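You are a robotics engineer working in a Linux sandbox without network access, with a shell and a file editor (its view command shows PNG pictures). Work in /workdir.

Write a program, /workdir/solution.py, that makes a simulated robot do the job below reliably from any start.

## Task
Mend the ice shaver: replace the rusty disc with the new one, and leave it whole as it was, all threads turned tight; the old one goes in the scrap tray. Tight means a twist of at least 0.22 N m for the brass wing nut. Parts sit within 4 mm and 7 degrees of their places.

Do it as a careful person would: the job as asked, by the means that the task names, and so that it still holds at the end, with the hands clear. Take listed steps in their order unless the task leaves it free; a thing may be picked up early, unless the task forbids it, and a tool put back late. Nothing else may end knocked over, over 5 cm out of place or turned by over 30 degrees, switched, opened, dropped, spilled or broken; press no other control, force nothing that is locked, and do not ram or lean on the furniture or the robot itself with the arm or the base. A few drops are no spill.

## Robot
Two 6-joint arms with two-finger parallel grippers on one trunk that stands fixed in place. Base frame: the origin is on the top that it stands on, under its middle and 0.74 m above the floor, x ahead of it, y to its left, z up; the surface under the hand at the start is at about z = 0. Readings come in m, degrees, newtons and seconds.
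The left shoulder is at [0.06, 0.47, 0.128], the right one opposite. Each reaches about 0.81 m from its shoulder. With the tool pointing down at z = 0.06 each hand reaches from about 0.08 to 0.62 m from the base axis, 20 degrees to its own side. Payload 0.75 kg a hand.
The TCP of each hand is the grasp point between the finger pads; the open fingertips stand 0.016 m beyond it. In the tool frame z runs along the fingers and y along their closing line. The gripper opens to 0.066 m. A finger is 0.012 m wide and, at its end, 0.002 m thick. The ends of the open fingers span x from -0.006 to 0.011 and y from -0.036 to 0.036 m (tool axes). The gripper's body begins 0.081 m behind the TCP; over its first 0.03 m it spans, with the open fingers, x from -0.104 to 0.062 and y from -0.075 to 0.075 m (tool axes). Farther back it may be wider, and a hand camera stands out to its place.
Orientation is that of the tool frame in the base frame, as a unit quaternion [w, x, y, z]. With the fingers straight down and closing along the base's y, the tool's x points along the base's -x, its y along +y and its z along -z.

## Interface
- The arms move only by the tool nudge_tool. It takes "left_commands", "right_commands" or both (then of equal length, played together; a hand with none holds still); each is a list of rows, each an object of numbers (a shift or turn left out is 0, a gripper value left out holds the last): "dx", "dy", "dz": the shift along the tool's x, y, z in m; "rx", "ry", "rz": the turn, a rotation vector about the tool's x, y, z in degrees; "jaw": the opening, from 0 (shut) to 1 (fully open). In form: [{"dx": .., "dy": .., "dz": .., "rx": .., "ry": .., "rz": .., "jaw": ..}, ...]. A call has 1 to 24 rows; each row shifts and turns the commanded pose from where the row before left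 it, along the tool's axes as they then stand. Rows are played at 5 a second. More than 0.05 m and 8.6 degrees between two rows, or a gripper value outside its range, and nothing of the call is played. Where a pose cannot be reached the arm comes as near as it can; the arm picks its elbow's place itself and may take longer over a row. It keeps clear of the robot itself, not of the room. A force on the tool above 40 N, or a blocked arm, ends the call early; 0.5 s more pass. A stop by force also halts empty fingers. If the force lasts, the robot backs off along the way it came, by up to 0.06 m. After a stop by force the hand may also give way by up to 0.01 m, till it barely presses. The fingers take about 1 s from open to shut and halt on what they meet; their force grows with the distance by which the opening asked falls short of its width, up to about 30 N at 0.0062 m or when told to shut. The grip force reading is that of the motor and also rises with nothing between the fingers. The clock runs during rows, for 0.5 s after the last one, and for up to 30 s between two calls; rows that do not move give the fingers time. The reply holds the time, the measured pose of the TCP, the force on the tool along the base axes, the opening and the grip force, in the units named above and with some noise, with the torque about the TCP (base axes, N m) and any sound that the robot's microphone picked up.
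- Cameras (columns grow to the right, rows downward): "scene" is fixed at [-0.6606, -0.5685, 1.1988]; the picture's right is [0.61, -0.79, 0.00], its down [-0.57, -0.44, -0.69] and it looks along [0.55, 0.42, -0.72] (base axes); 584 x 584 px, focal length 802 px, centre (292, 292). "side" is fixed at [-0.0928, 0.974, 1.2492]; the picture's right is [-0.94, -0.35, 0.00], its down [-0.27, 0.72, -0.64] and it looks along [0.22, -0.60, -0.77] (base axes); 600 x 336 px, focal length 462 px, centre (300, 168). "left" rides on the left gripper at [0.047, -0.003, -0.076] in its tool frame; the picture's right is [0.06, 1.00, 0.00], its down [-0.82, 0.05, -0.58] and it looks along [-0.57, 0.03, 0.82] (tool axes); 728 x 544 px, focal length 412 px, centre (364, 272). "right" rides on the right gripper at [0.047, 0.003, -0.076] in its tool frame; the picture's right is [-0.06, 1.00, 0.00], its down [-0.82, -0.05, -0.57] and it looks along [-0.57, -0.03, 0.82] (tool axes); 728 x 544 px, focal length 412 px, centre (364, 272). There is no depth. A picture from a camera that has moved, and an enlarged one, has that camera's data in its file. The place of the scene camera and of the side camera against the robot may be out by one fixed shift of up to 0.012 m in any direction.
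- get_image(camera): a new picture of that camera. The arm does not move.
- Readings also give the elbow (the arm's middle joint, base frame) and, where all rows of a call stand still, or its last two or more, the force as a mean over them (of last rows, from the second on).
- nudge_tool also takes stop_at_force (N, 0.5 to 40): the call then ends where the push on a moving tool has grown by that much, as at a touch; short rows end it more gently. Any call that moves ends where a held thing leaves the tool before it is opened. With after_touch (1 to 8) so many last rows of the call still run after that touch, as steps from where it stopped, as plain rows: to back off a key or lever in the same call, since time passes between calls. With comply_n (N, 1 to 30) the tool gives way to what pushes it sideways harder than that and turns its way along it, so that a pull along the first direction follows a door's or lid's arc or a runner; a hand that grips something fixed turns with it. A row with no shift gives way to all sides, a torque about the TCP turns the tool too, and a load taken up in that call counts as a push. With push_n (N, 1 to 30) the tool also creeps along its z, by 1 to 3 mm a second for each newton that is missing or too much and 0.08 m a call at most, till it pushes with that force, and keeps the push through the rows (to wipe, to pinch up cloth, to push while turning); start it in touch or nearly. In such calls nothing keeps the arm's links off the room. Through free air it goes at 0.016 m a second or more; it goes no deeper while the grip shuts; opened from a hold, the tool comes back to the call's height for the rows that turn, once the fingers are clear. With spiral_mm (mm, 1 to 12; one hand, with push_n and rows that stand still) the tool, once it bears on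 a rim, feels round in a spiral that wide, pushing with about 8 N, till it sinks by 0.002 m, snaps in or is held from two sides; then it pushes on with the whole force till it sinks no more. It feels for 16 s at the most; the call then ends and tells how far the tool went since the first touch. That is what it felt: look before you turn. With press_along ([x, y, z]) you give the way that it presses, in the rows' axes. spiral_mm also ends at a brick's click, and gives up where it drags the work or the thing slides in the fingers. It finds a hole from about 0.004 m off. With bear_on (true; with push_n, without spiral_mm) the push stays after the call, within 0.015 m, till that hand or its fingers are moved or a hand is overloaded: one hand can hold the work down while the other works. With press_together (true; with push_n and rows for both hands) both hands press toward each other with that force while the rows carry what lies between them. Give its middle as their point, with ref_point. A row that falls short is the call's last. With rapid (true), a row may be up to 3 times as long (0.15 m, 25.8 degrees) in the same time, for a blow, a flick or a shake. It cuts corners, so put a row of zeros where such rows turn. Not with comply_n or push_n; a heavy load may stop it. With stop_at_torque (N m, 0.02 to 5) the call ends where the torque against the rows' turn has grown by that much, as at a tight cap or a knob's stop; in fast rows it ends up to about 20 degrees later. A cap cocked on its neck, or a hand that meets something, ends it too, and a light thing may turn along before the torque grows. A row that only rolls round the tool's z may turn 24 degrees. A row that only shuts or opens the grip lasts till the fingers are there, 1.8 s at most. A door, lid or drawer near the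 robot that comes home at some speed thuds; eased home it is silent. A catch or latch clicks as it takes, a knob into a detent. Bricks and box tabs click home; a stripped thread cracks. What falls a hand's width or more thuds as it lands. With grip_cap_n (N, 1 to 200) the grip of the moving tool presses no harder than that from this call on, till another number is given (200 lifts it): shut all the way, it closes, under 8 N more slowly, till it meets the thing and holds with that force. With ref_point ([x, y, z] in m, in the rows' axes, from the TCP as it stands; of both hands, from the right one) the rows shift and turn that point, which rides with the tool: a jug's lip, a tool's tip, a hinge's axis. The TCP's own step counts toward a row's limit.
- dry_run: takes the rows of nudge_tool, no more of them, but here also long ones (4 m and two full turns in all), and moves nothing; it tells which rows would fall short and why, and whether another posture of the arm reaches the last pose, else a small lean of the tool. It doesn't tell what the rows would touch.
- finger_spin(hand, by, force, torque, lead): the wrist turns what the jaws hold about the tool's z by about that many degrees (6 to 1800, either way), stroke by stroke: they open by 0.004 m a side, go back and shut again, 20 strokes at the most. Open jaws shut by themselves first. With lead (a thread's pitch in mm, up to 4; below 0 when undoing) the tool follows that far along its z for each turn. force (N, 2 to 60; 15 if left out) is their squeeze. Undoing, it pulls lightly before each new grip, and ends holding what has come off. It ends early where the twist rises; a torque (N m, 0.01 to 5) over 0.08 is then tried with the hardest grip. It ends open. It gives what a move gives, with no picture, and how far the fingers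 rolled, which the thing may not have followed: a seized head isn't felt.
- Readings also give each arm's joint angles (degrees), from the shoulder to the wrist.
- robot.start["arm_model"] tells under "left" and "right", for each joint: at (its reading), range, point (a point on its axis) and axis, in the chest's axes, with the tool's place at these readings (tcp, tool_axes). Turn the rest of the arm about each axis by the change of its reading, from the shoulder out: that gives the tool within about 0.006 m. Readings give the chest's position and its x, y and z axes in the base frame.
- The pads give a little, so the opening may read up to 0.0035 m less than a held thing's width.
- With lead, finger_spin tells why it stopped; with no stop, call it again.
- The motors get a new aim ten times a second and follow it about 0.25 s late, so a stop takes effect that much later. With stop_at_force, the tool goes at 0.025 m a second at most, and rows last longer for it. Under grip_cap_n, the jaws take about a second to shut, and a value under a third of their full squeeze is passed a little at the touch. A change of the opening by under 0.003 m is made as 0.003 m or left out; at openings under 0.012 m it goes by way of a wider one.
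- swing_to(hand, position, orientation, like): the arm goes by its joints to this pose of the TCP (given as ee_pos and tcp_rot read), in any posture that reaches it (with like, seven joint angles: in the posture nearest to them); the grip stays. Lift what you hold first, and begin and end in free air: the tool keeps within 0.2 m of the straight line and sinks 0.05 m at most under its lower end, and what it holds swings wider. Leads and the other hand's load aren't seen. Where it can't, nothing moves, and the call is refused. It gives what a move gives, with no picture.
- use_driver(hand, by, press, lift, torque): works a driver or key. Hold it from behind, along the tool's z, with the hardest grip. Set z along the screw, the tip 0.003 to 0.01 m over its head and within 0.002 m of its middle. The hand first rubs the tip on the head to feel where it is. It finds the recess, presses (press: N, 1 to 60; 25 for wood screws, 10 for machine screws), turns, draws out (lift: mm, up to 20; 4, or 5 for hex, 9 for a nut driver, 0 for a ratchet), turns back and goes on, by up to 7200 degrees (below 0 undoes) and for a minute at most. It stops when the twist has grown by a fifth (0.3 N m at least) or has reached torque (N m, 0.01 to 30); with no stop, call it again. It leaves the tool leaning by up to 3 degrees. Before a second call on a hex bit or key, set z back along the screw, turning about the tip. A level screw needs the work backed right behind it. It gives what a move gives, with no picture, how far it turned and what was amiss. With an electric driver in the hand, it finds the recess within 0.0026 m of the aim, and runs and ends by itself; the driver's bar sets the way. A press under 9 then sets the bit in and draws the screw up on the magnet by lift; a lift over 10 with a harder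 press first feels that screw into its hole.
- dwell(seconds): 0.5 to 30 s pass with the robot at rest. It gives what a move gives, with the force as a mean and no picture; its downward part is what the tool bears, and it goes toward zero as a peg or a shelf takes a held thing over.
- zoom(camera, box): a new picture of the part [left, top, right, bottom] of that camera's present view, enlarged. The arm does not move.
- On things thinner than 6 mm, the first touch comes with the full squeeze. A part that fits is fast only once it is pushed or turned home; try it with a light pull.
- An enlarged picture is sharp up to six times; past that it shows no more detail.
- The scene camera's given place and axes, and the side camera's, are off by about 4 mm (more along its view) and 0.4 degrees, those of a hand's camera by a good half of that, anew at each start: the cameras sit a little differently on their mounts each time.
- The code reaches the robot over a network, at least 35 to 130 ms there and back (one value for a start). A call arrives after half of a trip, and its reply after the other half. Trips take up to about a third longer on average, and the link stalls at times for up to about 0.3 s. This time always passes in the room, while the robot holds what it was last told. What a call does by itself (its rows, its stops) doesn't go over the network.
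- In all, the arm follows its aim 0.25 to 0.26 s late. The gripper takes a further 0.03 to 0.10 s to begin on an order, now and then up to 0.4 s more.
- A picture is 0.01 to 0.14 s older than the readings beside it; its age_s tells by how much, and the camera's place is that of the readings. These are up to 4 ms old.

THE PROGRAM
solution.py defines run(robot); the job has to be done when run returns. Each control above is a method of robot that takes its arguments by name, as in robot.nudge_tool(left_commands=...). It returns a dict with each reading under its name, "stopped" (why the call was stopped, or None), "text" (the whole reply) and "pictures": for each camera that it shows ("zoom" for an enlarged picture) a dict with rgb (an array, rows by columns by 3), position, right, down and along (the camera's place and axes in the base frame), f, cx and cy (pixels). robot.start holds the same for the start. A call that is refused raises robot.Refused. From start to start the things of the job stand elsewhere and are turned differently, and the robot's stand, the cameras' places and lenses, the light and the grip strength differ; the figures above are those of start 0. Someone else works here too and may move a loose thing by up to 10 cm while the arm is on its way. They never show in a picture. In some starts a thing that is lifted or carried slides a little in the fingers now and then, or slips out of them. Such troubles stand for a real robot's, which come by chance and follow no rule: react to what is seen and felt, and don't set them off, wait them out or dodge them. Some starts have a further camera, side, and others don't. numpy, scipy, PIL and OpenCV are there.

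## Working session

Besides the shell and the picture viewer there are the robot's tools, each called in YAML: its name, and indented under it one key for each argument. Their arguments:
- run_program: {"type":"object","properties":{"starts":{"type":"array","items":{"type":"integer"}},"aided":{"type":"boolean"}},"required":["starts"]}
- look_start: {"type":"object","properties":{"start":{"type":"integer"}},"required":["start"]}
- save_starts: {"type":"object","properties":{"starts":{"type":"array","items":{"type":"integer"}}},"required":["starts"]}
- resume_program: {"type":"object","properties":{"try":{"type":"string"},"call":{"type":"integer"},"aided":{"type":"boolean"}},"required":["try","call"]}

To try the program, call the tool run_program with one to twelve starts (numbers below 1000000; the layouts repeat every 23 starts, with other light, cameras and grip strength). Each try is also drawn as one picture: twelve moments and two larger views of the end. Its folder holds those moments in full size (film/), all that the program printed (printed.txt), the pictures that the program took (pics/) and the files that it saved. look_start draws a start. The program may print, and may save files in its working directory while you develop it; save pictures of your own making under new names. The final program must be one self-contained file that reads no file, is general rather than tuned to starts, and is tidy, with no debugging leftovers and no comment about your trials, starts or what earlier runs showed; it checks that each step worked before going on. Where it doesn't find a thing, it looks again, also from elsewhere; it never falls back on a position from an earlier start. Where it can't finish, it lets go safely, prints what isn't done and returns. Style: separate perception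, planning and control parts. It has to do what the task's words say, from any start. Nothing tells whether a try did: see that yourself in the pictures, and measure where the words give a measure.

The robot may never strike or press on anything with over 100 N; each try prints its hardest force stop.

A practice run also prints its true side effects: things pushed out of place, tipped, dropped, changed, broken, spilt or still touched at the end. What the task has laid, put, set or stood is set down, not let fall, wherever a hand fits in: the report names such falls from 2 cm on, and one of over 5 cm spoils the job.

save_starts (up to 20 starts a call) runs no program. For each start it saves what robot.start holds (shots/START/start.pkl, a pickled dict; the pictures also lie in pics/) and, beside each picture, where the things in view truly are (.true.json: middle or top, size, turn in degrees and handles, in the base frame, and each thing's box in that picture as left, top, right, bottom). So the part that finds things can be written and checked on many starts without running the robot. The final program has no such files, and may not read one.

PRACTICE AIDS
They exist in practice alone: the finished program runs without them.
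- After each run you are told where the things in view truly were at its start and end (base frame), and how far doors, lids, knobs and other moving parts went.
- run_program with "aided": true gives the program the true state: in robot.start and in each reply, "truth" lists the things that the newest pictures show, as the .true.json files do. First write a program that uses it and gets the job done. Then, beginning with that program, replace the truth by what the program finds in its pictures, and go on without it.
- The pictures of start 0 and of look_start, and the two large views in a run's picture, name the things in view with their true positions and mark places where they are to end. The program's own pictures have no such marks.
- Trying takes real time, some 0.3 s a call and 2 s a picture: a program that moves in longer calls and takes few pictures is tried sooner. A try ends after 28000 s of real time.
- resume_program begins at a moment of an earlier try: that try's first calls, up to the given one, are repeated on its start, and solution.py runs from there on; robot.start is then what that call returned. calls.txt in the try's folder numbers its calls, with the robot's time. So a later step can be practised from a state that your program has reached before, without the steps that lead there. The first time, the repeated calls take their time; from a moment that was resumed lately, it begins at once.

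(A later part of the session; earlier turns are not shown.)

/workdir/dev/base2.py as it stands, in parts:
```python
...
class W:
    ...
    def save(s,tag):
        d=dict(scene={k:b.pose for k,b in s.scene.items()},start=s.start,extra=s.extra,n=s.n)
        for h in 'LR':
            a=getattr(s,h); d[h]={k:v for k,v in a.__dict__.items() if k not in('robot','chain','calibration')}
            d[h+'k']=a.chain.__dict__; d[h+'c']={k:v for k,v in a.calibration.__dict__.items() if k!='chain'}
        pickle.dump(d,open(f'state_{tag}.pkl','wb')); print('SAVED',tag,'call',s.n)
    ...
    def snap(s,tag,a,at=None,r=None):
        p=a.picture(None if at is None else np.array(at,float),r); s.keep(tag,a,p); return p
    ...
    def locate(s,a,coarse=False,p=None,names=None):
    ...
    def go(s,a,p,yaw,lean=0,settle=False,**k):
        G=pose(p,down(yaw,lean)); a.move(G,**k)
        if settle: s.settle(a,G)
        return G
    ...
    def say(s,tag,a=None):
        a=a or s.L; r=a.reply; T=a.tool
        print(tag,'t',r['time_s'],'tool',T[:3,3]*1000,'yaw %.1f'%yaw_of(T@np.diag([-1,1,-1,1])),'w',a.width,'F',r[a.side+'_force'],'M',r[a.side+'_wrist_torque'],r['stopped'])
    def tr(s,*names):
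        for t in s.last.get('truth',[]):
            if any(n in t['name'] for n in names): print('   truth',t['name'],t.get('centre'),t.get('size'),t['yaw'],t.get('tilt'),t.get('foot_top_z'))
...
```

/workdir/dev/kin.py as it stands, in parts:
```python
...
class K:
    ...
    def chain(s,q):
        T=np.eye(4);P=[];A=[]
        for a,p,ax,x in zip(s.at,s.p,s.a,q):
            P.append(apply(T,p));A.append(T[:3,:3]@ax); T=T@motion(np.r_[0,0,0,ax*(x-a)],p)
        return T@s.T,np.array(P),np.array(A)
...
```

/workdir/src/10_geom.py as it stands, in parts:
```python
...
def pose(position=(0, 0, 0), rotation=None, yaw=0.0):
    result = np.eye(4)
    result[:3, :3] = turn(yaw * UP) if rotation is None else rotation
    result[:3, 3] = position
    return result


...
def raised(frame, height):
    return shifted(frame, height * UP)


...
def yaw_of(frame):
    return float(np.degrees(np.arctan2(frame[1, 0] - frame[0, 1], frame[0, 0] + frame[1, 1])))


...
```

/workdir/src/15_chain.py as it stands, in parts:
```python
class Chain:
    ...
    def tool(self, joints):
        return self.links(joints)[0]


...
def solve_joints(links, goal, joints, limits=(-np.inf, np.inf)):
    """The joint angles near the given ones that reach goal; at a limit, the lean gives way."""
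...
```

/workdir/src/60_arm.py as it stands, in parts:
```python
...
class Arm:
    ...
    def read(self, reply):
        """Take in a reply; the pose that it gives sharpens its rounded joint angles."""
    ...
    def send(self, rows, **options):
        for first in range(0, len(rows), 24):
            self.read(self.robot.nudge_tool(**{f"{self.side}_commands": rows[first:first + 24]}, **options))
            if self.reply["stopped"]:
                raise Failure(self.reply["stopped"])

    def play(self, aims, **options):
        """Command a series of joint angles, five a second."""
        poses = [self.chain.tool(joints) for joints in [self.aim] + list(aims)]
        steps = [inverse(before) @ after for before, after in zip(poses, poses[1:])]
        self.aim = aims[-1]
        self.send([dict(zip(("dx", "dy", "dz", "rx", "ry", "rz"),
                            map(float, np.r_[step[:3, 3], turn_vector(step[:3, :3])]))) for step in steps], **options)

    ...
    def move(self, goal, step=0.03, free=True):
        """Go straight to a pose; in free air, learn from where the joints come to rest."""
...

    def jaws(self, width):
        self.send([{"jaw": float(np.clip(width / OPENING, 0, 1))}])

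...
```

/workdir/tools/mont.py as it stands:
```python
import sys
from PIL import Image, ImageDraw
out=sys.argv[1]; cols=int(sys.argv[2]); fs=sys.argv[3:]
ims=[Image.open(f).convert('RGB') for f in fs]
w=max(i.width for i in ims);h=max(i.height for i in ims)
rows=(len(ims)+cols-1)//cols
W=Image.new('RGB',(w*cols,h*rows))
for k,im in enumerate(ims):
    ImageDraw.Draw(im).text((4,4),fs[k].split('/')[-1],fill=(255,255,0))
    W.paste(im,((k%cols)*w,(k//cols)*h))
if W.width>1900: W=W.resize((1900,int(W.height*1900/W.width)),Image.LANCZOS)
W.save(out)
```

View /tmp/a.png

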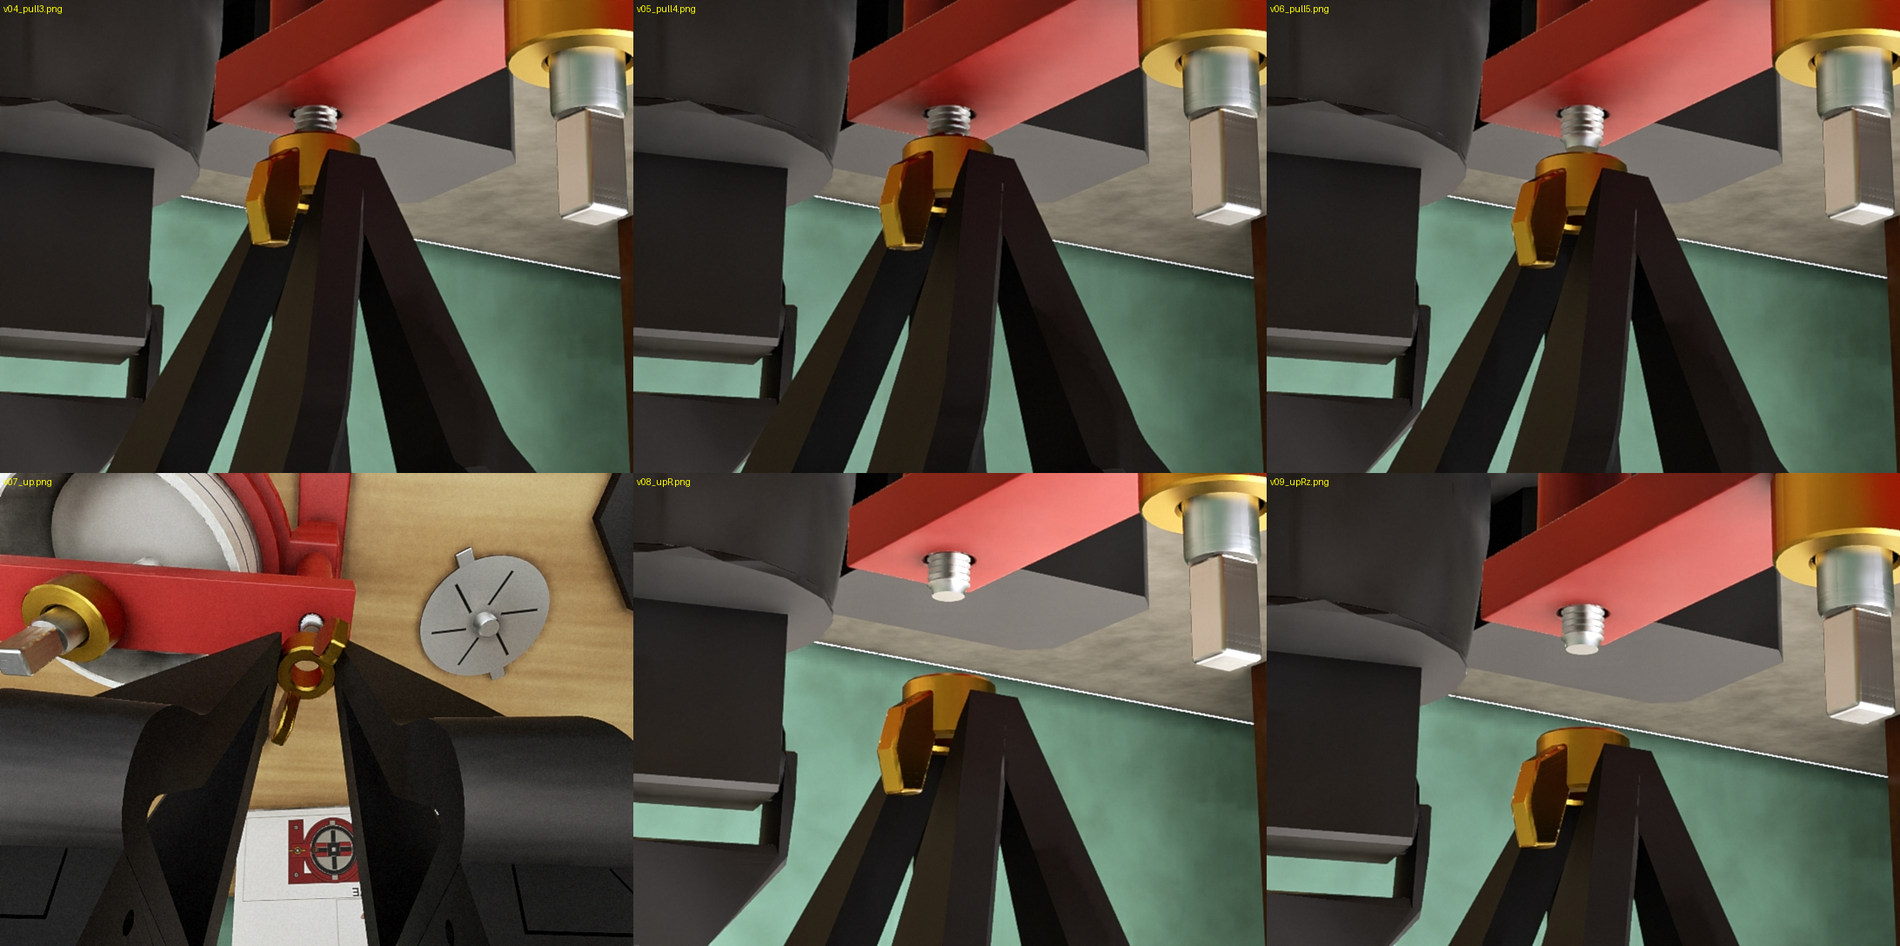

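```bash
cd /workdir && cat > solution.py <<'E'
exec(open('/workdir/dev/base2.py').read())
def run(robot):
    w=W(robot,'/workdir/runs/012_start3/state_nutoff.pkl')
    L,R=w.L,w.R
    def roll(a,n=1,still=0):
        L.aim=L.aim+[0,0,0,0,0,a]; L.send([{'rz':-a/n}]*n+[{}]*still); 
        r=L.reply; print('roll yaw %.1f lag %.2f z %.1f w %.4f'%(yaw_of(L.tool@np.diag([-1,1,-1,1])),(L.aim-L.joints)[5]-L.middle[5],L.tool[2,3]*1000,L.width),r['left_wrist_torque'],r['left_force'],r['text'] if 'sound' in r['text'] else '')
    w.go(L,(0,0.078,0.194),0,settle=True,step=0.005)
    for z in(0.191,0.189,0.187,0.186):
        w.go(L,(0,0.078,z),0,free=False); w.say('down')
    w.tr('nut'); w.snap('on',R,(0,.078,0.175),0.02)
    for i in range(6): roll(-30,2)
    w.tr('nut'); T=L.tool
    L.move(raised(T,0.002),free=False); w.say('pull'); w.snap('pull',R,(0,.078,0.175),0.02)
    L.move(T,free=False); z=T[2,3]
    for k in range(10):
        L.jaws(0.055); z-=0.0006
        w.go(L,(0,0.078,z),0)
        L.jaws(0); 
        if k==9: break
        roll(-180,8); w.tr('nut')
    w.save('tight')
    for i in range(30):
        roll(-6,1,2)
        if (L.aim-L.joints)[5]-L.middle[5]<-4 or L.reply['left_wrist_torque'][2]>0.6: break
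        if i%3==0: w.snap(f't{i}',L,(0,.078,0.175),0.03); w.tr('nut')
    w.snap('end',L,(0,.078,0.175),0.03); w.tr('nut'); print(L.reply['text'])
E
```

```text
(no output)
```

resume_program:
  try: "012_start3"
  call: 247
  aided: true

```text
start 3: the program ran to its end; ended at 451 s after 97 calls; force stops 0; side effects: shave nut0 is still touched; picture: runs/013_start3/film.png
truly, at the start (base frame, m): new disc middle [0.18, 0.316, 0.009], turned -58.0 degrees; ice drum middle [0.13, 0.1, 0.112], turned -90.0 degrees; press spindle middle [0.13, 0.1, 0.146], turned -90.0 degrees; cross bar middle [0.13, 0.1, 0.163], turned -90.0 degrees; hand wheel middle [0.13, 0.099, 0.206], turned -90.0 degrees; brass wing nut middle [0.13, 0.178, 0.174], turned -90.0 degrees; brass wing nut middle [0.13, 0.022, 0.173], turned -90.0 degrees; rusty disc middle [0.13, 0.1, 0.091], turned -90.0 degrees; shave tray top [0.21, -0.27, 0.004], turned -90.0 degrees; shaver leaflet middle [0.496, 0.329, 0.133], turned -82.0 degrees; scrap tray middle [0.21, -0.27, 0.011], turned -90.0 degrees
truly, at the end (base frame, m): new disc middle [0.18, 0.316, 0.009], turned -58.0 degrees; ice drum middle [0.13, 0.1, 0.112], turned -90.0 degrees; press spindle middle [0.13, 0.1, 0.146], turned -90.0 degrees; cross bar middle [0.13, 0.1, 0.163], turned -90.0 degrees; hand wheel middle [0.297, 0.093, 0.021], turned -90.0 degrees; brass wing nut middle [0.13, 0.178, 0.174], turned 63.0 degrees; brass wing nut middle [0.13, 0.022, 0.173], turned -90.0 degrees; rusty disc middle [0.13, 0.1, 0.091], turned -90.0 degrees; shave tray top [0.21, -0.27, 0.004], turned -90.0 degrees; scrap tray middle [0.21, -0.27, 0.011], turned -90.0 degrees; shaver leaflet middle [0.496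, 0.329, 0.133], turned -82.0 degrees
73] [0.04, 0.017, 0.023] -90.0 0 [0.162, 0.185]
roll yaw -82.0 lag -1.96 z 180.0 w 0.0147 [0.01, 0.05, 0.21] [0.6, -5.0, 0.2] 
roll yaw -88.2 lag -1.82 z 180.1 w 0.0150 [-0.06, -0.04, 0.29] [-1.1, -2.1, -0.7] 
roll yaw -94.0 lag -1.97 z 179.9 w 0.0154 [-0.07, 0.1, 0.26] [-0.2, -1.2, -0.2] 
   truth brass wing nut [0.13, 0.178, 0.174] [0.04, 0.017, 0.023] 75.0 0 [0.162, 0.185]
   truth brass wing nut [0.13, 0.022, 0.173] [0.04, 0.017, 0.023] -90.0 0 [0.162, 0.185]
roll yaw -100.4 lag -1.50 z 180.1 w 0.0156 [-0.17, 0.04, 0.19] [0.0, -0.2, 0.2] 
roll yaw -107.5 lag -0.38 z 179.9 w 0.0152 [0.11, -0.14, 0.06] [1.1, -0.6, 3.3] 
roll yaw -113.0 lag -0.67 z 180.0 w 0.0147 [0.08, 0.08, 0.1] [1.0, 0.5, 3.7] 
   truth brass wing nut [0.13, 0.178, 0.174] [0.04, 0.017, 0.023] 75.0 0 [0.162, 0.185]
   truth brass wing nut [0.13, 0.022, 0.173] [0.04, 0.017, 0.023] -90.0 0 [0.162, 0.185]
roll yaw -118.8 lag -0.86 z 179.9 w 0.0143 [0.06, -0.02, 0.13] [-0.3, 2.7, 2.2] 
roll yaw -123.8 lag -1.78 z 179.9 w 0.0143 [-0.06, 0.03, 0.24] [-0.4, 5.7, 0.0] 
roll yaw -128.7 lag -2.76 z 179.9 w 0.0143 [0.25, 0.1, 0.36] [1.7, 0.5, 3.4] 
   truth brass wing nut [0.13, 0.178, 0.174] [0.04, 0.017, 0.023] 71.0 0 [0.162, 0.185]
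   truth brass wing nut [0.13, 0.022, 0.173] [0.04, 0.017, 0.023] -90.0 0 [0.162, 0.185]
roll yaw -134.1 lag -3.33 z 179.9 w 0.0143 [0.36, 0.07, 0.5] [1.8, 1.3, 3.4] 
roll yaw -139.1 lag -4.26 z 179.8 w 0.0145 [-0.09, 0.03, 0.65] [0.5, 4.2, 0.4] 
   truth brass wing nut [0.13, 0.178, 0.174] [0.04, 0.017, 0.023] 63.0 0 [0.162, 0.185]
   truth brass wing nut [0.13, 0.022, 0.173] [0.04, 0.017, 0.023] -90.0 0 [0.162, 0.185]
time_s: 451.4
left_ee_pos: [0.1248, 0.1819, 0.1823]
left_tcp_rot: [0.002, 0.927, 0.374, -0.04]
left_force: [0.5, 4.2, 0.4]
left_mean force: [0.8, 1.45, 1.41]
left_wrist_torque: [-0.09, 0.03, 0.65]
left_grip_width: 0.0145
left_gripper_force: 29.0
left_joint angles: [74.3, -11.7, 0.0, 111.8, 4.5, 79.3, -62.6]
left_elbow: [0.0591, 0.4729, 0.4338]
right_ee_pos: [0.2741, -0.058, 0.2549]
right_tcp_rot: [-0.132, 0.867, -0.401, -0.267]
right_force: [-0.3, -0.3, -0.5]
right_mean force: [0.01, 0.13, 0.48]
right_wrist_torque: [-0.01, 0.02, -0.01]
right_grip_width: 0.066
right_gripper_force: 0.0
right_joint angles: [48.6, 14.3, 0.0, 72.7, 34.0, 87.0, -81.8]
right_elbow: [0.1471, -0.3711, 0.4041]
left joints allow a turn about the tool's z of: [100.0, -240.0]
chest position: [-0.0001, -0.0001, 0.128]
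chest axes: [[1.0, 0.0, 0.0], [0.0, 1.0, 0.0], [0.0, 0.0, 1.0]]
```

```bash
cd /workdir/runs/013_start3 && grep -v "0.022, 0.173" printed.txt | cut -c1-150
```

```text
settle [-0.23 -0.27 -0.47  0.11 -0.23 -0.47] -> [-0.23 -0.27 -0.47  0.11 -0.23 -0.47] 0 True
down t 295.1 tool [   0.09   77.98  190.82] yaw 0.2 w 0.0147 F [1.3, -1.2, 4.9] M [0.22, 0.17, 0.03] None
down t 295.9 tool [ -0.40  78.63 188.05] yaw 0.0 w 0.015 F [0.1, -0.8, 2.5] M [0.15, 0.11, 0.03] None
down t 296.6 tool [ -0.40  78.62 188.04] yaw 0.0 w 0.0147 F [1.8, -1.6, 13.3] M [0.32, 0.03, 0.02] None
down t 297.4 tool [ -0.41  78.72 187.95] yaw -0.1 w 0.0147 F [-0.4, -1.5, 14.4] M [0.35, 0.07, 0.02] None
   truth brass wing nut [0.13, 0.178, 0.18] [0.04, 0.017, 0.023] 156.0 0 [0.168, 0.192]
roll yaw -29.3 lag -0.69 z 187.9 w 0.0147 [0.32, 0.09, 0.01] [-0.3, -0.8, 14.7] 
roll yaw -59.2 lag -0.82 z 187.7 w 0.0147 [0.34, 0.16, 0.01] [0.2, 2.5, 12.5] 
roll yaw -89.2 lag -0.81 z 187.5 w 0.0147 [0.35, 0.09, 0.02] [-0.8, 2.9, 12.9] 
roll yaw -119.4 lag -0.47 z 187.5 w 0.0147 [0.39, -0.14, 0.05] [-1.6, 3.5, 11.4] 
roll yaw -149.2 lag -0.68 z 187.4 w 0.0147 [0.34, 0.05, 0.0] [-0.9, 3.3, 9.4] 
roll yaw -179.2 lag -0.69 z 187.3 w 0.0147 [0.34, 0.15, 0.04] [-0.7, 1.5, 10.9] 
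   truth brass wing nut [0.13, 0.178, 0.179] [0.04, 0.017, 0.023] -22.0 0 [0.168, 0.191]
pull t 304.1 tool [   0.07   78.94  187.53] yaw -179.3 w 0.0147 F [0.8, -3.0, -13.0] M [-0.24, 0.02, 0.06] None
roll yaw -179.3 lag -0.51 z 186.7 w 0.0147 [0.12, 0.01, 0.05] [-1.4, 3.4, 0.4] 
   truth brass wing nut [0.13, 0.178, 0.179] [0.04, 0.017, 0.023] 158.0 0 [0.167, 0.19]
roll yaw -178.6 lag -0.96 z 185.6 w 0.0147 [0.22, 0.15, 0.04] [1.3, -3.5, 0.1] 
   truth brass wing nut [0.13, 0.178, 0.178] [0.04, 0.017, 0.023] -21.0 0 [0.167, 0.19]
roll yaw -179.1 lag -0.78 z 186.6 w 0.0147 [-0.22, 0.05, 0.08] [-1.6, 6.8, 0.5] 
   truth brass wing nut [0.13, 0.178, 0.178] [0.04, 0.017, 0.023] 160.0 0 [0.166, 0.189]
roll yaw -179.1 lag -0.73 z 183.9 w 0.0147 [-0.15, -0.02, 0.01] [0.0, -1.2, 3.2] 
   truth brass wing nut [0.13, 0.178, 0.177] [0.04, 0.017, 0.023] -21.0 0 [0.165, 0.188]
roll yaw -179.1 lag -0.87 z 183.6 w 0.0147 [-0.13, 0.05, 0.1] [-0.8, 2.0, -0.6] 
   truth brass wing nut [0.13, 0.178, 0.176] [0.04, 0.017, 0.023] 160.0 0 [0.165, 0.188]
roll yaw -179.2 lag -0.69 z 183.3 w 0.0147 [0.05, 0.05, -0.01] [-2.3, 3.1, -0.6] 
   truth brass wing nut [0.13, 0.178, 0.176] [0.04, 0.017, 0.023] -21.0 0 [0.164, 0.187]
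roll yaw -179.0 lag -0.80 z 182.7 w 0.0147 [0.25, 0.0, 0.03] [0.2, -2.9, -0.2] 
   truth brass wing nut [0.13, 0.178, 0.175] [0.04, 0.017, 0.023] 160.0 0 [0.164, 0.187]
roll yaw -178.8 lag -0.94 z 182.2 w 0.0150 [-0.14, 0.16, 0.05] [0.8, 0.9, 4.9] 
   truth brass wing nut [0.13, 0.178, 0.174] [0.04, 0.017, 0.023] -20.0 0 [0.163, 0.186]
roll yaw -178.8 lag -1.09 z 181.6 w 0.0150 [-0.32, 0.19, 0.09] [-1.4, 4.5, 0.1] 
   truth brass wing nut [0.13, 0.178, 0.174] [0.04, 0.017, 0.023] 160.0 0 [0.162, 0.185]
SAVED tight call 311
roll yaw -5.4 lag -0.66 z 180.2 w 0.0147 [0.12, 0.14, 0.04] [1.4, -7.0, 1.2] 
   truth brass wing nut [0.13, 0.178, 0.174] [0.04, 0.017, 0.023] 154.0 0 [0.162, 0.185]
roll yaw -11.0 lag -1.04 z 180.2 w 0.0147 [0.17, 0.08, 0.04] [1.3, -6.0, 2.4] 
roll yaw -17.6 lag -0.41 z 180.2 w 0.0147 [0.05, -0.06, 0.07] [-0.6, -5.1, -0.6] 
roll yaw -23.0 lag -0.98 z 180.2 w 0.0147 [0.16, 0.18, 0.04] [1.5, -5.8, 1.7] 
   truth brass wing nut [0.13, 0.178, 0.174] [0.04, 0.017, 0.023] 136.0 0 [0.162, 0.185]
roll yaw -29.2 lag -0.93 z 180.1 w 0.0147 [-0.27, 0.12, 0.1] [1.3, -3.1, 0.2] 
roll yaw -35.1 lag -1.02 z 180.1 w 0.0147 [0.17, 0.14, 0.05] [-0.1, -6.0, 1.1] 
roll yaw -41.1 lag -1.00 z 180.1 w 0.0147 [-0.28, 0.11, 0.09] [0.9, -2.3, -0.7] 
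   truth brass wing nut [0.13, 0.178, 0.174] [0.04, 0.017, 0.023] 118.0 0 [0.162, 0.185]
roll yaw -47.2 lag -0.90 z 180.1 w 0.0147 [0.15, 0.14, 0.07] [0.6, -6.9, 1.7] 
roll yaw -53.2 lag -0.88 z 180.1 w 0.0147 [0.13, 0.17, 0.06] [1.4, -6.1, 1.1] 
roll yaw -59.4 lag -0.69 z 180.1 w 0.0147 [0.03, -0.05, 0.03] [-0.4, -4.5, 1.3] 
   truth brass wing nut [0.13, 0.178, 0.174] [0.04, 0.017, 0.023] 99.0 0 [0.162, 0.185]
roll yaw -65.3 lag -0.76 z 180.0 w 0.0147 [0.1, 0.15, 0.03] [0.4, -5.2, 1.2] 
roll yaw -70.9 lag -1.24 z 180.0 w 0.0147 [-0.29, 0.18, 0.09] [0.5, -2.0, -0.2] 
roll yaw -76.7 lag -1.28 z 180.0 w 0.0147 [-0.18, -0.19, 0.19] [0.3, -3.2, -1.1] 
   truth brass wing nut [0.13, 0.178, 0.174] [0.04, 0.017, 0.023] 82.0 0 [0.162, 0.185]
roll yaw -82.0 lag -1.96 z 180.0 w 0.0147 [0.01, 0.05, 0.21] [0.6, -5.0, 0.2] 
roll yaw -88.2 lag -1.82 z 180.1 w 0.0150 [-0.06, -0.04, 0.29] [-1.1, -2.1, -0.7] 
roll yaw -94.0 lag -1.97 z 179.9 w 0.0154 [-0.07, 0.1, 0.26] [-0.2, -1.2, -0.2] 
   truth brass wing nut [0.13, 0.178, 0.174] [0.04, 0.017, 0.023] 75.0 0 [0.162, 0.185]
roll yaw -100.4 lag -1.50 z 180.1 w 0.0156 [-0.17, 0.04, 0.19] [0.0, -0.2, 0.2] 
roll yaw -107.5 lag -0.38 z 179.9 w 0.0152 [0.11, -0.14, 0.06] [1.1, -0.6, 3.3] 
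roll yaw -113.0 lag -0.67 z 180.0 w 0.0147 [0.08, 0.08, 0.1] [1.0, 0.5, 3.7] 
   truth brass wing nut [0.13, 0.178, 0.174] [0.04, 0.017, 0.023] 75.0 0 [0.162, 0.185]
roll yaw -118.8 lag -0.86 z 179.9 w 0.0143 [0.06, -0.02, 0.13] [-0.3, 2.7, 2.2] 
roll yaw -123.8 lag -1.78 z 179.9 w 0.0143 [-0.06, 0.03, 0.24] [-0.4, 5.7, 0.0] 
roll yaw -128.7 lag -2.76 z 179.9 w 0.0143 [0.25, 0.1, 0.36] [1.7, 0.5, 3.4] 
   truth brass wing nut [0.13, 0.178, 0.174] [0.04, 0.017, 0.023] 71.0 0 [0.162, 0.185]
roll yaw -134.1 lag -3.33 z 179.9 w 0.0143 [0.36, 0.07, 0.5] [1.8, 1.3, 3.4] 
roll yaw -139.1 lag -4.26 z 179.8 w 0.0145 [-0.09, 0.03, 0.65] [0.5, 4.2, 0.4] 
   truth brass wing nut [0.13, 0.178, 0.174] [0.04, 0.017, 0.023] 63.0 0 [0.162, 0.185]
time_s: 451.4
left_ee_pos: [0.1248, 0.1819, 0.1823]
left_tcp_rot: [0.002, 0.927, 0.374, -0.04]
left_force: [0.5, 4.2, 0.4]
left_mean force: [0.8, 1.45, 1.41]
left_wrist_torque: [-0.09, 0.03, 0.65]
left_grip_width: 0.0145
left_gripper_force: 29.0
left_joint angles: [74.3, -11.7, 0.0, 111.8, 4.5, 79.3, -62.6]
left_elbow: [0.0591, 0.4729, 0.4338]
right_ee_pos: [0.2741, -0.058, 0.2549]
right_tcp_rot: [-0.132, 0.867, -0.401, -0.267]
right_force: [-0.3, -0.3, -0.5]
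right_mean force: [0.01, 0.13, 0.48]
right_wrist_torque: [-0.01, 0.02, -0.01]
right_grip_width: 0.066
right_gripper_force: 0.0
right_joint angles: [48.6, 14.3, 0.0, 72.7, 34.0, 87.0, -81.8]
right_elbow: [0.1471, -0.3711, 0.4041]
left joints allow a turn about the tool's z of: [100.0, -240.0]
chest position: [-0.0001, -0.0001, 0.128]
chest axes: [[1.0, 0.0, 0.0], [0.0, 1.0, 0.0], [0.0, 0.0, 1.0]]
```

```bash
cd /workdir && cat >> dev/base2.py <<'E'
def put(w,x,y,yaw,zt,width,name,top=0.27,T=None):
    L=w.L
    w.go(L,(*L.tool[:2,3],top),yaw_of(L.tool@np.diag([-1,1,-1,1])))
    w.go(L,(x,y,top),yaw)
    w.go(L,(x,y,zt+0.012),yaw,settle=True)
    w.go(L,(x,y,zt+0.004),yaw,step=0.004)
    w.go(L,(x,y,zt-0.001),yaw,step=0.003,free=False); w.say('put '+name); w.tr(name)
    L.jaws(width); w.say('open'); w.tr(name)
    w.go(L,(x,y,zt+0.04),yaw,step=0.008); w.snap(name[-4:]+'_p',L); w.tr(name)
    w.go(L,(x,y,top),yaw)
E
cat > solution.py <<'E'
exec(open('/workdir/dev/base2.py').read())
def run(robot):
    w=W(robot,'/workdir/runs/012_start3/state_nutoff.pkl')
    L,R=w.L,w.R
    put(w,0.13,0.12,-60,0.0197,0.045,'wing nut'); del w.scene['nutL']
    w.go(R,(0.17,-0.2,0.24),130,30)
    w.go(L,(0,-0.078,0.25),-90); L.jaws(0.05); w.locate(L)
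    w.go(L,(0,-0.078,0.205),-90,settle=True,step=0.01)
    w.go(L,(0,-0.078,0.1808),-90,settle=True,step=0.005)
    w.snap('nutR',R,(0,-.078,0.175),0.03)
    L.send([{'jaw':0}]+[{'rz':-22.5}]*4); L.aim=L.aim+[0,0,0,0,0,90]
    for k in range(14):
        L.send([{'jaw':0.8}]+[{'rz':22.5}]*8+[{'jaw':0}]+[{'rz':-22.5}]*8+[{'dz':-0.0006}])
        L.aim=solve_joints(L.chain.links,L.chain.tool(L.aim)@pose((0,0,-0.0006)),L.aim)
        w.say('stroke'); w.tr('nut')
        if k>=9:
            T=L.tool; L.move(raised(T,0.0025),free=False); w.say('pull')
            if L.tool[2,3]-T[2,3]>0.0013: break
            L.move(T,free=False)
    w.go(L,(0,-0.078,0.205),0,step=0.004,free=False); del w.scene['nutR']
    put(w,0.19,0.11,-60,0.0197,0.045,'wing nut')
    w.go(R,(0.15,-0.16,0.24),130,30)
    w.save('nuts')
    w.go(L,(0,-0.003,0.26),-90); L.jaws(0.05); w.locate(L); w.snap('bar0',L); w.snap('bar0R',R,(0,0,0.17),0.08)
    w.go(L,(0,-0.003,0.19),-90,settle=True,step=0.01)
    w.go(L,(0,-0.003,0.167),-90,settle=True,step=0.005)
    L.jaws(0); w.say('bar'); w.snap('bar1',L); w.snap('bar1R',R,(0,0,0.17),0.08)
    w.go(L,(0,-0.003,0.19),-90,step=0.003,free=False); w.say('bar'); w.tr('bar','spindle')
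    w.snap('bar2R',R,(0,0,0.17),0.08)
    w.go(L,(0,-0.003,0.235),-90,step=0.004,free=False); w.say('bar'); w.tr('bar','spindle')
    w.snap('bar3',L); w.snap('bar3R',R,(0,0,0.18),0.08); del w.scene['bar']
    put(w,0.16,0.36,-90,0.017,0.05,'bar')
    w.save('bar')
    w.go(L,(0,-0.003,0.26),-90); L.jaws(0.03); w.locate(L); w.snap('sp0',L); w.snap('sp0R',R,(0,0,0.15),0.08)
    w.go(L,(0,-0.003,0.225),-90,settle=True,step=0.01)
    w.go(L,(0,-0.003,0.203),-90,settle=True,step=0.005)
    L.jaws(0); w.say('spindle'); w.snap('sp1',L); w.tr('spindle')
    w.go(L,(0,-0.003,0.275),-90,step=0.005,free=False); w.say('sp'); w.tr('drum','spindle')
    w.snap('sp2',L); w.snap('sp2R',R,(0,0,0.19),0.09); del w.scene['spindle']
    put(w,-0.125,0.17,-150,0.111,0.03,'spindle',top=0.30)
    w.save('spindle')
    w.go(L,(0.0483,-0.003,0.24),-90); L.jaws(0.03); w.locate(L); w.snap('dr0',L)
    w.go(L,(0.0483,-0.003,0.165),-90,settle=True,step=0.01)
    w.go(L,(0.0483,-0.003,0.136),-90,settle=True,step=0.005)
    L.jaws(0); w.say('drum'); w.snap('dr1',L); w.tr('drum')
    w.go(L,(0.0483,-0.003,0.16),-90,step=0.003,free=False); w.say('dr'); w.tr('drum','disc')
    w.snap('dr2',L); w.snap('dr2R',R,(0,0,0.13),0.08); 
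    w.go(L,(0.0483,-0.003,0.24),-90,step=0.008,free=False); w.say('dr'); w.tr('drum','disc'); del w.scene['drum']
    put(w,0.225,0.2,-90,0.05,0.03,'drum')
    w.save('drum')
    w.go(L,(0,-0.003,0.22),-90); L.jaws(0.04); w.locate(L); w.snap('di0',L); w.snap('di0R',R,(0,0,0.09),0.07)
    w.go(L,(0,-0.003,0.13),-90,settle=True,step=0.01)
    w.go(L,(0,-0.003,0.105),-90,settle=True,step=0.005)
    L.jaws(0); w.say('disc'); w.snap('di1',L); w.tr('disc')
    w.go(L,(0,-0.003,0.135),-90,step=0.003,free=False); w.say('di'); w.tr('disc')
    w.snap('di2',L); w.snap('di2R',R,(0,0,0.1),0.07); 
    w.go(L,(0,-0.003,0.22),-90,step=0.008,free=False); w.snap('di3R',R,(0,0,0.09),0.07)
    w.save('disc')
E
```

```text
(no output)
```

resume_program:
  try: "012_start3"
  call: 247
  aided: true

```text
start 3: the program crashed; ended at 442 s after 79 calls; force stops 1, the hardest at 51 N; side effects: shave bridge is still touched; picture: runs/014_start3/film.png
truly, at the start (base frame, m): new disc middle [0.18, 0.316, 0.009], turned -58.0 degrees; ice drum middle [0.13, 0.1, 0.112], turned -90.0 degrees; press spindle middle [0.13, 0.1, 0.146], turned -90.0 degrees; cross bar middle [0.13, 0.1, 0.163], turned -90.0 degrees; hand wheel middle [0.13, 0.099, 0.206], turned -90.0 degrees; brass wing nut middle [0.13, 0.178, 0.174], turned -90.0 degrees; brass wing nut middle [0.13, 0.022, 0.173], turned -90.0 degrees; rusty disc middle [0.13, 0.1, 0.091], turned -90.0 degrees; shave tray top [0.21, -0.27, 0.004], turned -90.0 degrees; shaver leaflet middle [0.496, 0.329, 0.133], turned -82.0 degrees; scrap tray middle [0.21, -0.27, 0.011], turned -90.0 degrees
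truly, at the end (base frame, m): new disc middle [0.18, 0.316, 0.009], turned -58.0 degrees; ice drum middle [0.13, 0.1, 0.112], turned -90.0 degrees; press spindle middle [0.13, 0.1, 0.146], turned -90.0 degrees; cross bar middle [0.289, 0.463, 0.013], turned -90.0 degrees; hand wheel middle [0.297, 0.093, 0.021], turned -90.0 degrees; brass wing nut middle [0.261, 0.217, 0.012], turned 96.0 degrees; brass wing nut middle [0.319, 0.209, 0.012], turned 96.0 degrees; rusty disc middle [0.13, 0.1, 0.091], turned -90.0 degrees; shave tray top [0.21, -0.27, 0.004], turned -90.0 degrees; shaver leaflet middle [0.496, 0.329, 0.133], turned -82.0 degrees; scrap tray middle [0.21, -0.27, 0.011], turned -90.0 degrees
 4.7] M [0.1, 0.23, 0.06] None
   truth brass wing nut [0.261, 0.217, 0.012] [0.04, 0.017, 0.023] 96.0 0 [0.0, 0.023]
   truth brass wing nut [0.319, 0.209, 0.012] [0.04, 0.017, 0.023] 96.0 0 [0.0, 0.023]
   truth brass wing nut [0.261, 0.217, 0.012] [0.04, 0.017, 0.023] 96.0 0 [0.0, 0.023]
   truth brass wing nut [0.319, 0.209, 0.012] [0.04, 0.017, 0.023] 96.0 0 [0.0, 0.023]
SAVED nuts call 298
locate left 0.89 436 [-0.10 -0.50  0.47  0.08  0.02  0.07] [ 0.33  0.43  0.31  0.12  0.09  0.11]
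settle [ 0.46 -2.62  2.60 -0.14 -0.14  0.28] -> [-0.08  0.27 -0.47  0.11 -0.07 -0.10] 4 True
settle [-1.00  0.30 -0.67 -0.28  0.07 -0.00] -> [-0.51 -0.10 -0.08 -0.33  0.11  0.00] 1 True
bar t 421.9 tool [ -0.31  -3.07 166.41] yaw -89.9 w 0.0277 F [2.7, -8.6, -0.9] M [-0.25, 0.07, 0.02] None
bar t 424.9 tool [ -0.68  -2.00 185.75] yaw -90.1 w 0.0277 F [0.3, -1.7, -10.5] M [-0.26, 0.06, 0.06] None
   truth press spindle [0.13, 0.101, 0.146] [0.089, 0.089, 0.109] -90.0 0 [0.092, 0.201]
   truth cross bar [0.129, 0.101, 0.182] [0.184, 0.028, 0.026] -90.0 1 [0.169, 0.196]
bar t 428.6 tool [ -0.37  -2.62 231.57] yaw -89.7 w 0.0277 F [-0.7, -2.1, -10.8] M [-0.25, 0.06, 0.03] None
   truth press spindle [0.13, 0.1, 0.146] [0.089, 0.089, 0.109] -90.0 0 [0.092, 0.201]
   truth cross bar [0.13, 0.101, 0.228] [0.184, 0.028, 0.026] -90.0 0 [0.215, 0.242]
settle [ 5.31  1.85 -1.91  0.19  0.14  0.58] -> [-0.43 -0.12 -0.58 -0.07  0.16 -0.02] 2 True
put bar t 440.5 tool [ 157.96  359.92   17.00] yaw -90.1 w 0.0277 F [-2.6, 0.1, 11.3] M [-0.1, 0.12, -0.03] None
   truth cross bar [0.289, 0.463, 0.013] [0.184, 0.028, 0.026] -90.0 0 [0.0, 0.026]
Traceback (most recent call last):
  File "solution.py", line 32, in run
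    put(w,0.16,0.36,-90,0.017,0.05,'bar')
    ~~~^^^^^^^^^^^^^^^^^^^^^^^^^^^^^^^^^^
  File "<string>", line 108, in put
  File "/workdir/src/60_arm.py", line 108, in jaws
    self.send([{"jaw": float(np.clip(width / OPENING, 0, 1))}])
    ~~~~~~~~~^^^^^^^^^^^^^^^^^^^^^^^^^^^^^^^^^^^^^^^^^^^^^^^^^^
  File "/workdir/src/60_arm.py", line 54, in send
    raise Failure(self.reply["stopped"])
<run_path>.Failure: stopped in row 1 (left hand): the force on the tool passed its limit at 51 N (the readings are from after the stop); the commanded pose is now the measured one
```

```bash
cd /workdir/runs/014_start3 && cut -c1-140 printed.txt | grep -v "^settle" | grep -v "0.13, 0.178"; python3 ../../tools/mont.py /tmp/a.png 5 v*.png
```

```text
put wing nut t 302.6 tool [ 129.94  119.21   19.50] yaw -60.0 w 0.0147 F [2.3, -1.5, 13.8] M [0.26, 0.26, -0.02] None
   truth brass wing nut [0.261, 0.217, 0.012] [0.04, 0.017, 0.023] 96.0 0 [0.0, 0.023]
   truth brass wing nut [0.13, 0.022, 0.173] [0.04, 0.017, 0.023] -90.0 0 [0.162, 0.185]
open t 303.8 tool [ 129.52  119.63   17.74] yaw -60.1 w 0.0449 F [0.1, -0.8, 3.9] M [0.02, 0.04, 0.04] None
   truth brass wing nut [0.261, 0.217, 0.012] [0.04, 0.017, 0.023] 96.0 0 [0.0, 0.023]
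   truth brass wing nut [0.13, 0.022, 0.173] [0.04, 0.017, 0.023] -90.0 0 [0.162, 0.185]
   truth brass wing nut [0.261, 0.217, 0.012] [0.04, 0.017, 0.023] 96.0 0 [0.0, 0.023]
   truth brass wing nut [0.13, 0.022, 0.173] [0.04, 0.017, 0.023] -90.0 0 [0.162, 0.185]
locate left 0.85 281 [ 0.67 -0.77 -1.54  0.03  0.05  0.07] [ 0.31  0.44  0.72  0.09  0.09  0.14]
stroke t 328.5 tool [ -0.86 -77.07 180.02] yaw -0.6 w 0.0147 F [0.0, -2.2, -0.9] M [0.27, -0.06, -0.06] None
   truth brass wing nut [0.261, 0.217, 0.012] [0.04, 0.017, 0.023] 96.0 0 [0.0, 0.023]
   truth brass wing nut [0.13, 0.022, 0.174] [0.04, 0.017, 0.023] 157.0 0 [0.163, 0.186]
stroke t 334.3 tool [ -0.29 -77.43 181.18] yaw -0.6 w 0.0147 F [0.9, -3.0, 0.6] M [0.16, 0.07, -0.05] None
   truth brass wing nut [0.261, 0.217, 0.012] [0.04, 0.017, 0.023] 96.0 0 [0.0, 0.023]
   truth brass wing nut [0.13, 0.022, 0.175] [0.04, 0.017, 0.023] -24.0 0 [0.163, 0.186]
stroke t 340.0 tool [  0.22 -77.36 181.80] yaw -0.5 w 0.0147 F [0.6, 2.4, 0.0] M [-0.31, -0.18, -0.02] None
   truth brass wing nut [0.261, 0.217, 0.012] [0.04, 0.017, 0.023] 96.0 0 [0.0, 0.023]
   truth brass wing nut [0.13, 0.022, 0.176] [0.04, 0.017, 0.023] 156.0 0 [0.164, 0.187]
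stroke t 345.8 tool [ -0.67 -77.26 182.37] yaw -0.7 w 0.0147 F [0.5, -3.4, 0.6] M [0.26, -0.11, -0.09] None
   truth brass wing nut [0.261, 0.217, 0.012] [0.04, 0.017, 0.023] 96.0 0 [0.0, 0.023]
   truth brass wing nut [0.13, 0.022, 0.176] [0.04, 0.017, 0.023] -25.0 0 [0.165, 0.188]
stroke t 351.5 tool [ -0.87 -77.19 182.87] yaw -0.6 w 0.0147 F [-1.3, 5.5, -1.0] M [-0.16, -0.16, -0.05] None
   truth brass wing nut [0.261, 0.217, 0.012] [0.04, 0.017, 0.023] 96.0 0 [0.0, 0.023]
   truth brass wing nut [0.13, 0.022, 0.177] [0.04, 0.017, 0.023] 155.0 0 [0.165, 0.188]
stroke t 357.2 tool [ -0.38 -77.22 183.97] yaw -0.7 w 0.0147 F [-0.9, 5.3, -1.0] M [-0.18, -0.14, -0.06] None
   truth brass wing nut [0.261, 0.217, 0.012] [0.04, 0.017, 0.023] 96.0 0 [0.0, 0.023]
   truth brass wing nut [0.13, 0.022, 0.177] [0.04, 0.017, 0.023] -25.0 0 [0.166, 0.189]
stroke t 363.0 tool [ -0.08 -77.21 184.58] yaw -0.5 w 0.0147 F [-0.7, 0.4, -1.8] M [-0.05, -0.13, -0.06] None
   truth brass wing nut [0.261, 0.217, 0.012] [0.04, 0.017, 0.023] 96.0 0 [0.0, 0.023]
   truth brass wing nut [0.13, 0.022, 0.178] [0.04, 0.017, 0.023] 155.0 0 [0.167, 0.19]
stroke t 368.7 tool [ -0.96 -77.14 185.57] yaw -0.5 w 0.0147 F [-2.8, 9.3, -2.4] M [-0.2, -0.14, -0.07] None
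   truth brass wing nut [0.261, 0.217, 0.012] [0.04, 0.017, 0.023] 96.0 0 [0.0, 0.023]
   truth brass wing nut [0.13, 0.022, 0.179] [0.04, 0.017, 0.023] -25.0 0 [0.167, 0.19]
stroke t 374.4 tool [ -1.06 -77.15 186.24] yaw -0.6 w 0.0147 F [0.2, -1.8, 0.7] M [0.25, -0.05, -0.11] None
   truth brass wing nut [0.261, 0.217, 0.012] [0.04, 0.017, 0.023] 96.0 0 [0.0, 0.023]
   truth brass wing nut [0.13, 0.022, 0.179] [0.04, 0.017, 0.023] 154.0 0 [0.168, 0.191]
stroke t 380.2 tool [ -1.07 -77.15 186.75] yaw -0.7 w 0.0147 F [-2.7, 7.9, -3.9] M [-0.31, -0.01, -0.05] None
   truth brass wing nut [0.261, 0.217, 0.012] [0.04, 0.017, 0.023] 96.0 0 [0.0, 0.023]
   truth brass wing nut [0.13, 0.022, 0.18] [0.04, 0.017, 0.023] -26.0 0 [0.168, 0.191]
pull t 380.9 tool [ -1.16 -77.06 186.75] yaw -0.8 w 0.0147 F [-2.3, 8.7, -9.5] M [-0.33, 0.1, 0.02] None
stroke t 387.6 tool [  0.22 -77.35 187.63] yaw -0.9 w 0.015 F [0.1, 3.2, -0.6] M [-0.26, -0.05, 0.02] None
   truth brass wing nut [0.261, 0.217, 0.012] [0.04, 0.017, 0.023] 96.0 0 [0.0, 0.023]
   truth brass wing nut [0.13, 0.022, 0.18] [0.04, 0.017, 0.023] 155.0 1 [0.169, 0.192]
pull t 388.3 tool [  0.71 -77.73 190.94] yaw -0.7 w 0.015 F [-1.0, 6.1, -5.6] M [-0.18, 0.07, 0.01] None
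put wing nut t 401.0 tool [ 189.30  109.61   19.19] yaw -60.1 w 0.015 F [1.3, -2.6, 7.7] M [0.19, 0.19, 0.0] None
   truth brass wing nut [0.261, 0.217, 0.012] [0.04, 0.017, 0.023] 96.0 0 [0.0, 0.023]
   truth brass wing nut [0.319, 0.209, 0.012] [0.04, 0.017, 0.023] 95.0 1 [0.0, 0.023]
open t 402.2 tool [ 189.45  109.76   18.19] yaw -60.1 w 0.0449 F [1.0, -1.7, 4.7] M [0.1, 0.23, 0.06] None
   truth brass wing nut [0.261, 0.217, 0.012] [0.04, 0.017, 0.023] 96.0 0 [0.0, 0.023]
   truth brass wing nut [0.319, 0.209, 0.012] [0.04, 0.017, 0.023] 96.0 0 [0.0, 0.023]
   truth brass wing nut [0.261, 0.217, 0.012] [0.04, 0.017, 0.023] 96.0 0 [0.0, 0.023]
   truth brass wing nut [0.319, 0.209, 0.012] [0.04, 0.017, 0.023] 96.0 0 [0.0, 0.023]
SAVED nuts call 298
locate left 0.89 436 [-0.10 -0.50  0.47  0.08  0.02  0.07] [ 0.33  0.43  0.31  0.12  0.09  0.11]
bar t 421.9 tool [ -0.31  -3.07 166.41] yaw -89.9 w 0.0277 F [2.7, -8.6, -0.9] M [-0.25, 0.07, 0.02] None
bar t 424.9 tool [ -0.68  -2.00 185.75] yaw -90.1 w 0.0277 F [0.3, -1.7, -10.5] M [-0.26, 0.06, 0.06] None
   truth press spindle [0.13, 0.101, 0.146] [0.089, 0.089, 0.109] -90.0 0 [0.092, 0.201]
   truth cross bar [0.129, 0.101, 0.182] [0.184, 0.028, 0.026] -90.0 1 [0.169, 0.196]
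bar t 428.6 tool [ -0.37  -2.62 231.57] yaw -89.7 w 0.0277 F [-0.7, -2.1, -10.8] M [-0.25, 0.06, 0.03] None
   truth press spindle [0.13, 0.1, 0.146] [0.089, 0.089, 0.109] -90.0 0 [0.092, 0.201]
   truth cross bar [0.13, 0.101, 0.228] [0.184, 0.028, 0.026] -90.0 0 [0.215, 0.242]
put bar t 440.5 tool [ 157.96  359.92   17.00] yaw -90.1 w 0.0277 F [-2.6, 0.1, 11.3] M [-0.1, 0.12, -0.03] None
   truth cross bar [0.289, 0.463, 0.013] [0.184, 0.028, 0.026] -90.0 0 [0.0, 0.026]
Traceback (most recent call last):
  File "solution.py", line 32, in run
    put(w,0.16,0.36,-90,0.017,0.05,'bar')
    ~~~^^^^^^^^^^^^^^^^^^^^^^^^^^^^^^^^^^
  File "<string>", line 108, in put
  File "/workdir/src/60_arm.py", line 108, in jaws
    self.send([{"jaw": float(np.clip(width / OPENING, 0, 1))}])
    ~~~~~~~~~^^^^^^^^^^^^^^^^^^^^^^^^^^^^^^^^^^^^^^^^^^^^^^^^^^
  File "/workdir/src/60_arm.py", line 54, in send
    raise Failure(self.reply["stopped"])
<run_path>.Failure: stopped in row 1 (left hand): the force on the tool passed its limit at 51 N (the readings are from after the stop); the
```

View /tmp/a.png

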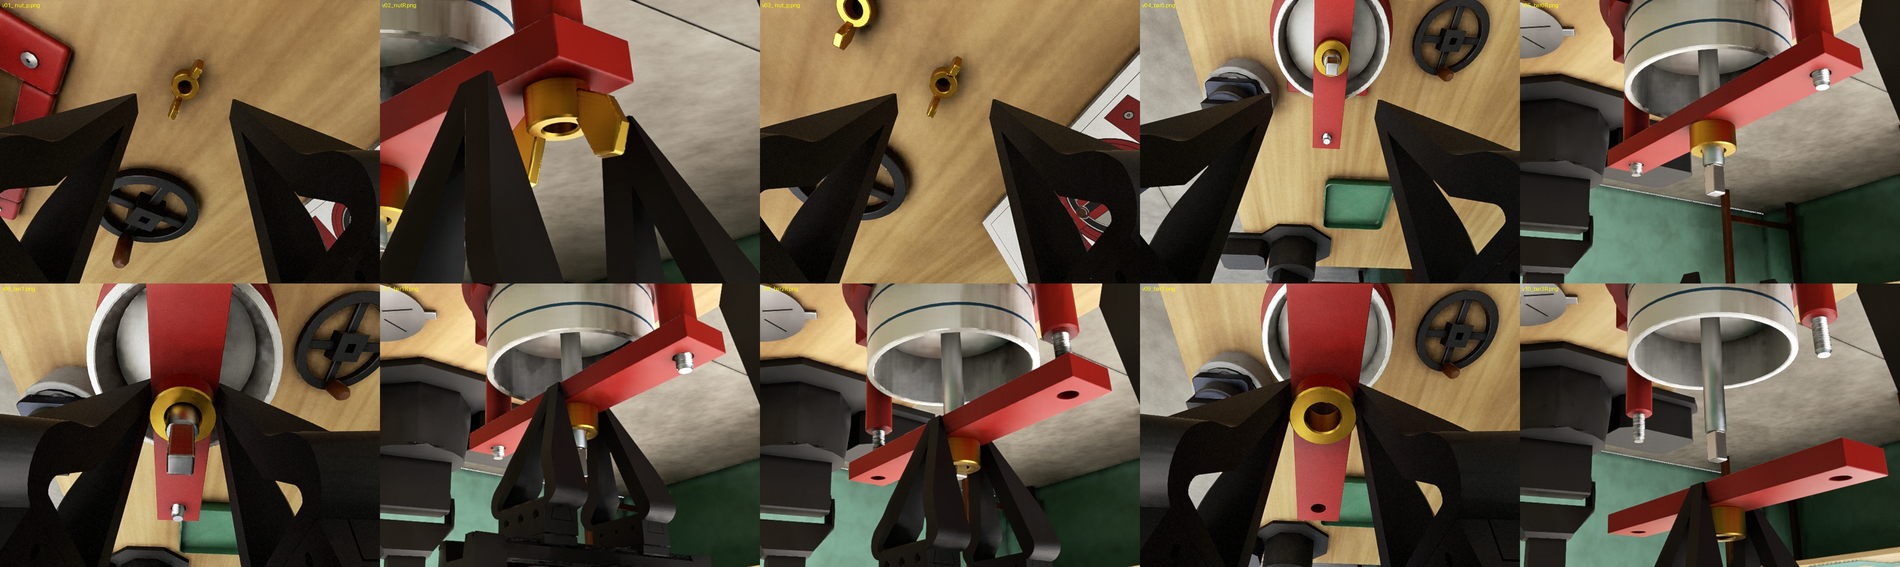

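```bash
cd /workdir && python3 - <<'E'
s=open('src/60_arm.py').read()
s=s.replace('''    def jaws(self, width):''','''    def relax(self):
        """Stop pushing: command the middle of each dead band."""
        self.play([self.joints + self.middle])

    def jaws(self, width):''')
open('src/60_arm.py','w').write(s)
s=open('dev/base2.py').read()
s=s.replace("    L.jaws(width); w.say('open')","    L.relax(); L.jaws(width); w.say('open')")
open('dev/base2.py','w').write(s)
s=open('solution.py').read()
a=s.index("    put(w,0.13,0.12"); b=s.index("    w.go(L,(0,-0.003,0.26),-90); L.jaws(0.05); w.locate(L); w.snap('bar0'")
s=s[:a]+s[b:]
s=s.replace("012_start3/state_nutoff","014_start3/state_nuts").replace("0.167),-90","0.1705),-90").replace("-90,0.017,0.05","-90,0.0205,0.045")
open('solution.py','w').write(s)
E
```

```text
(no output)
```

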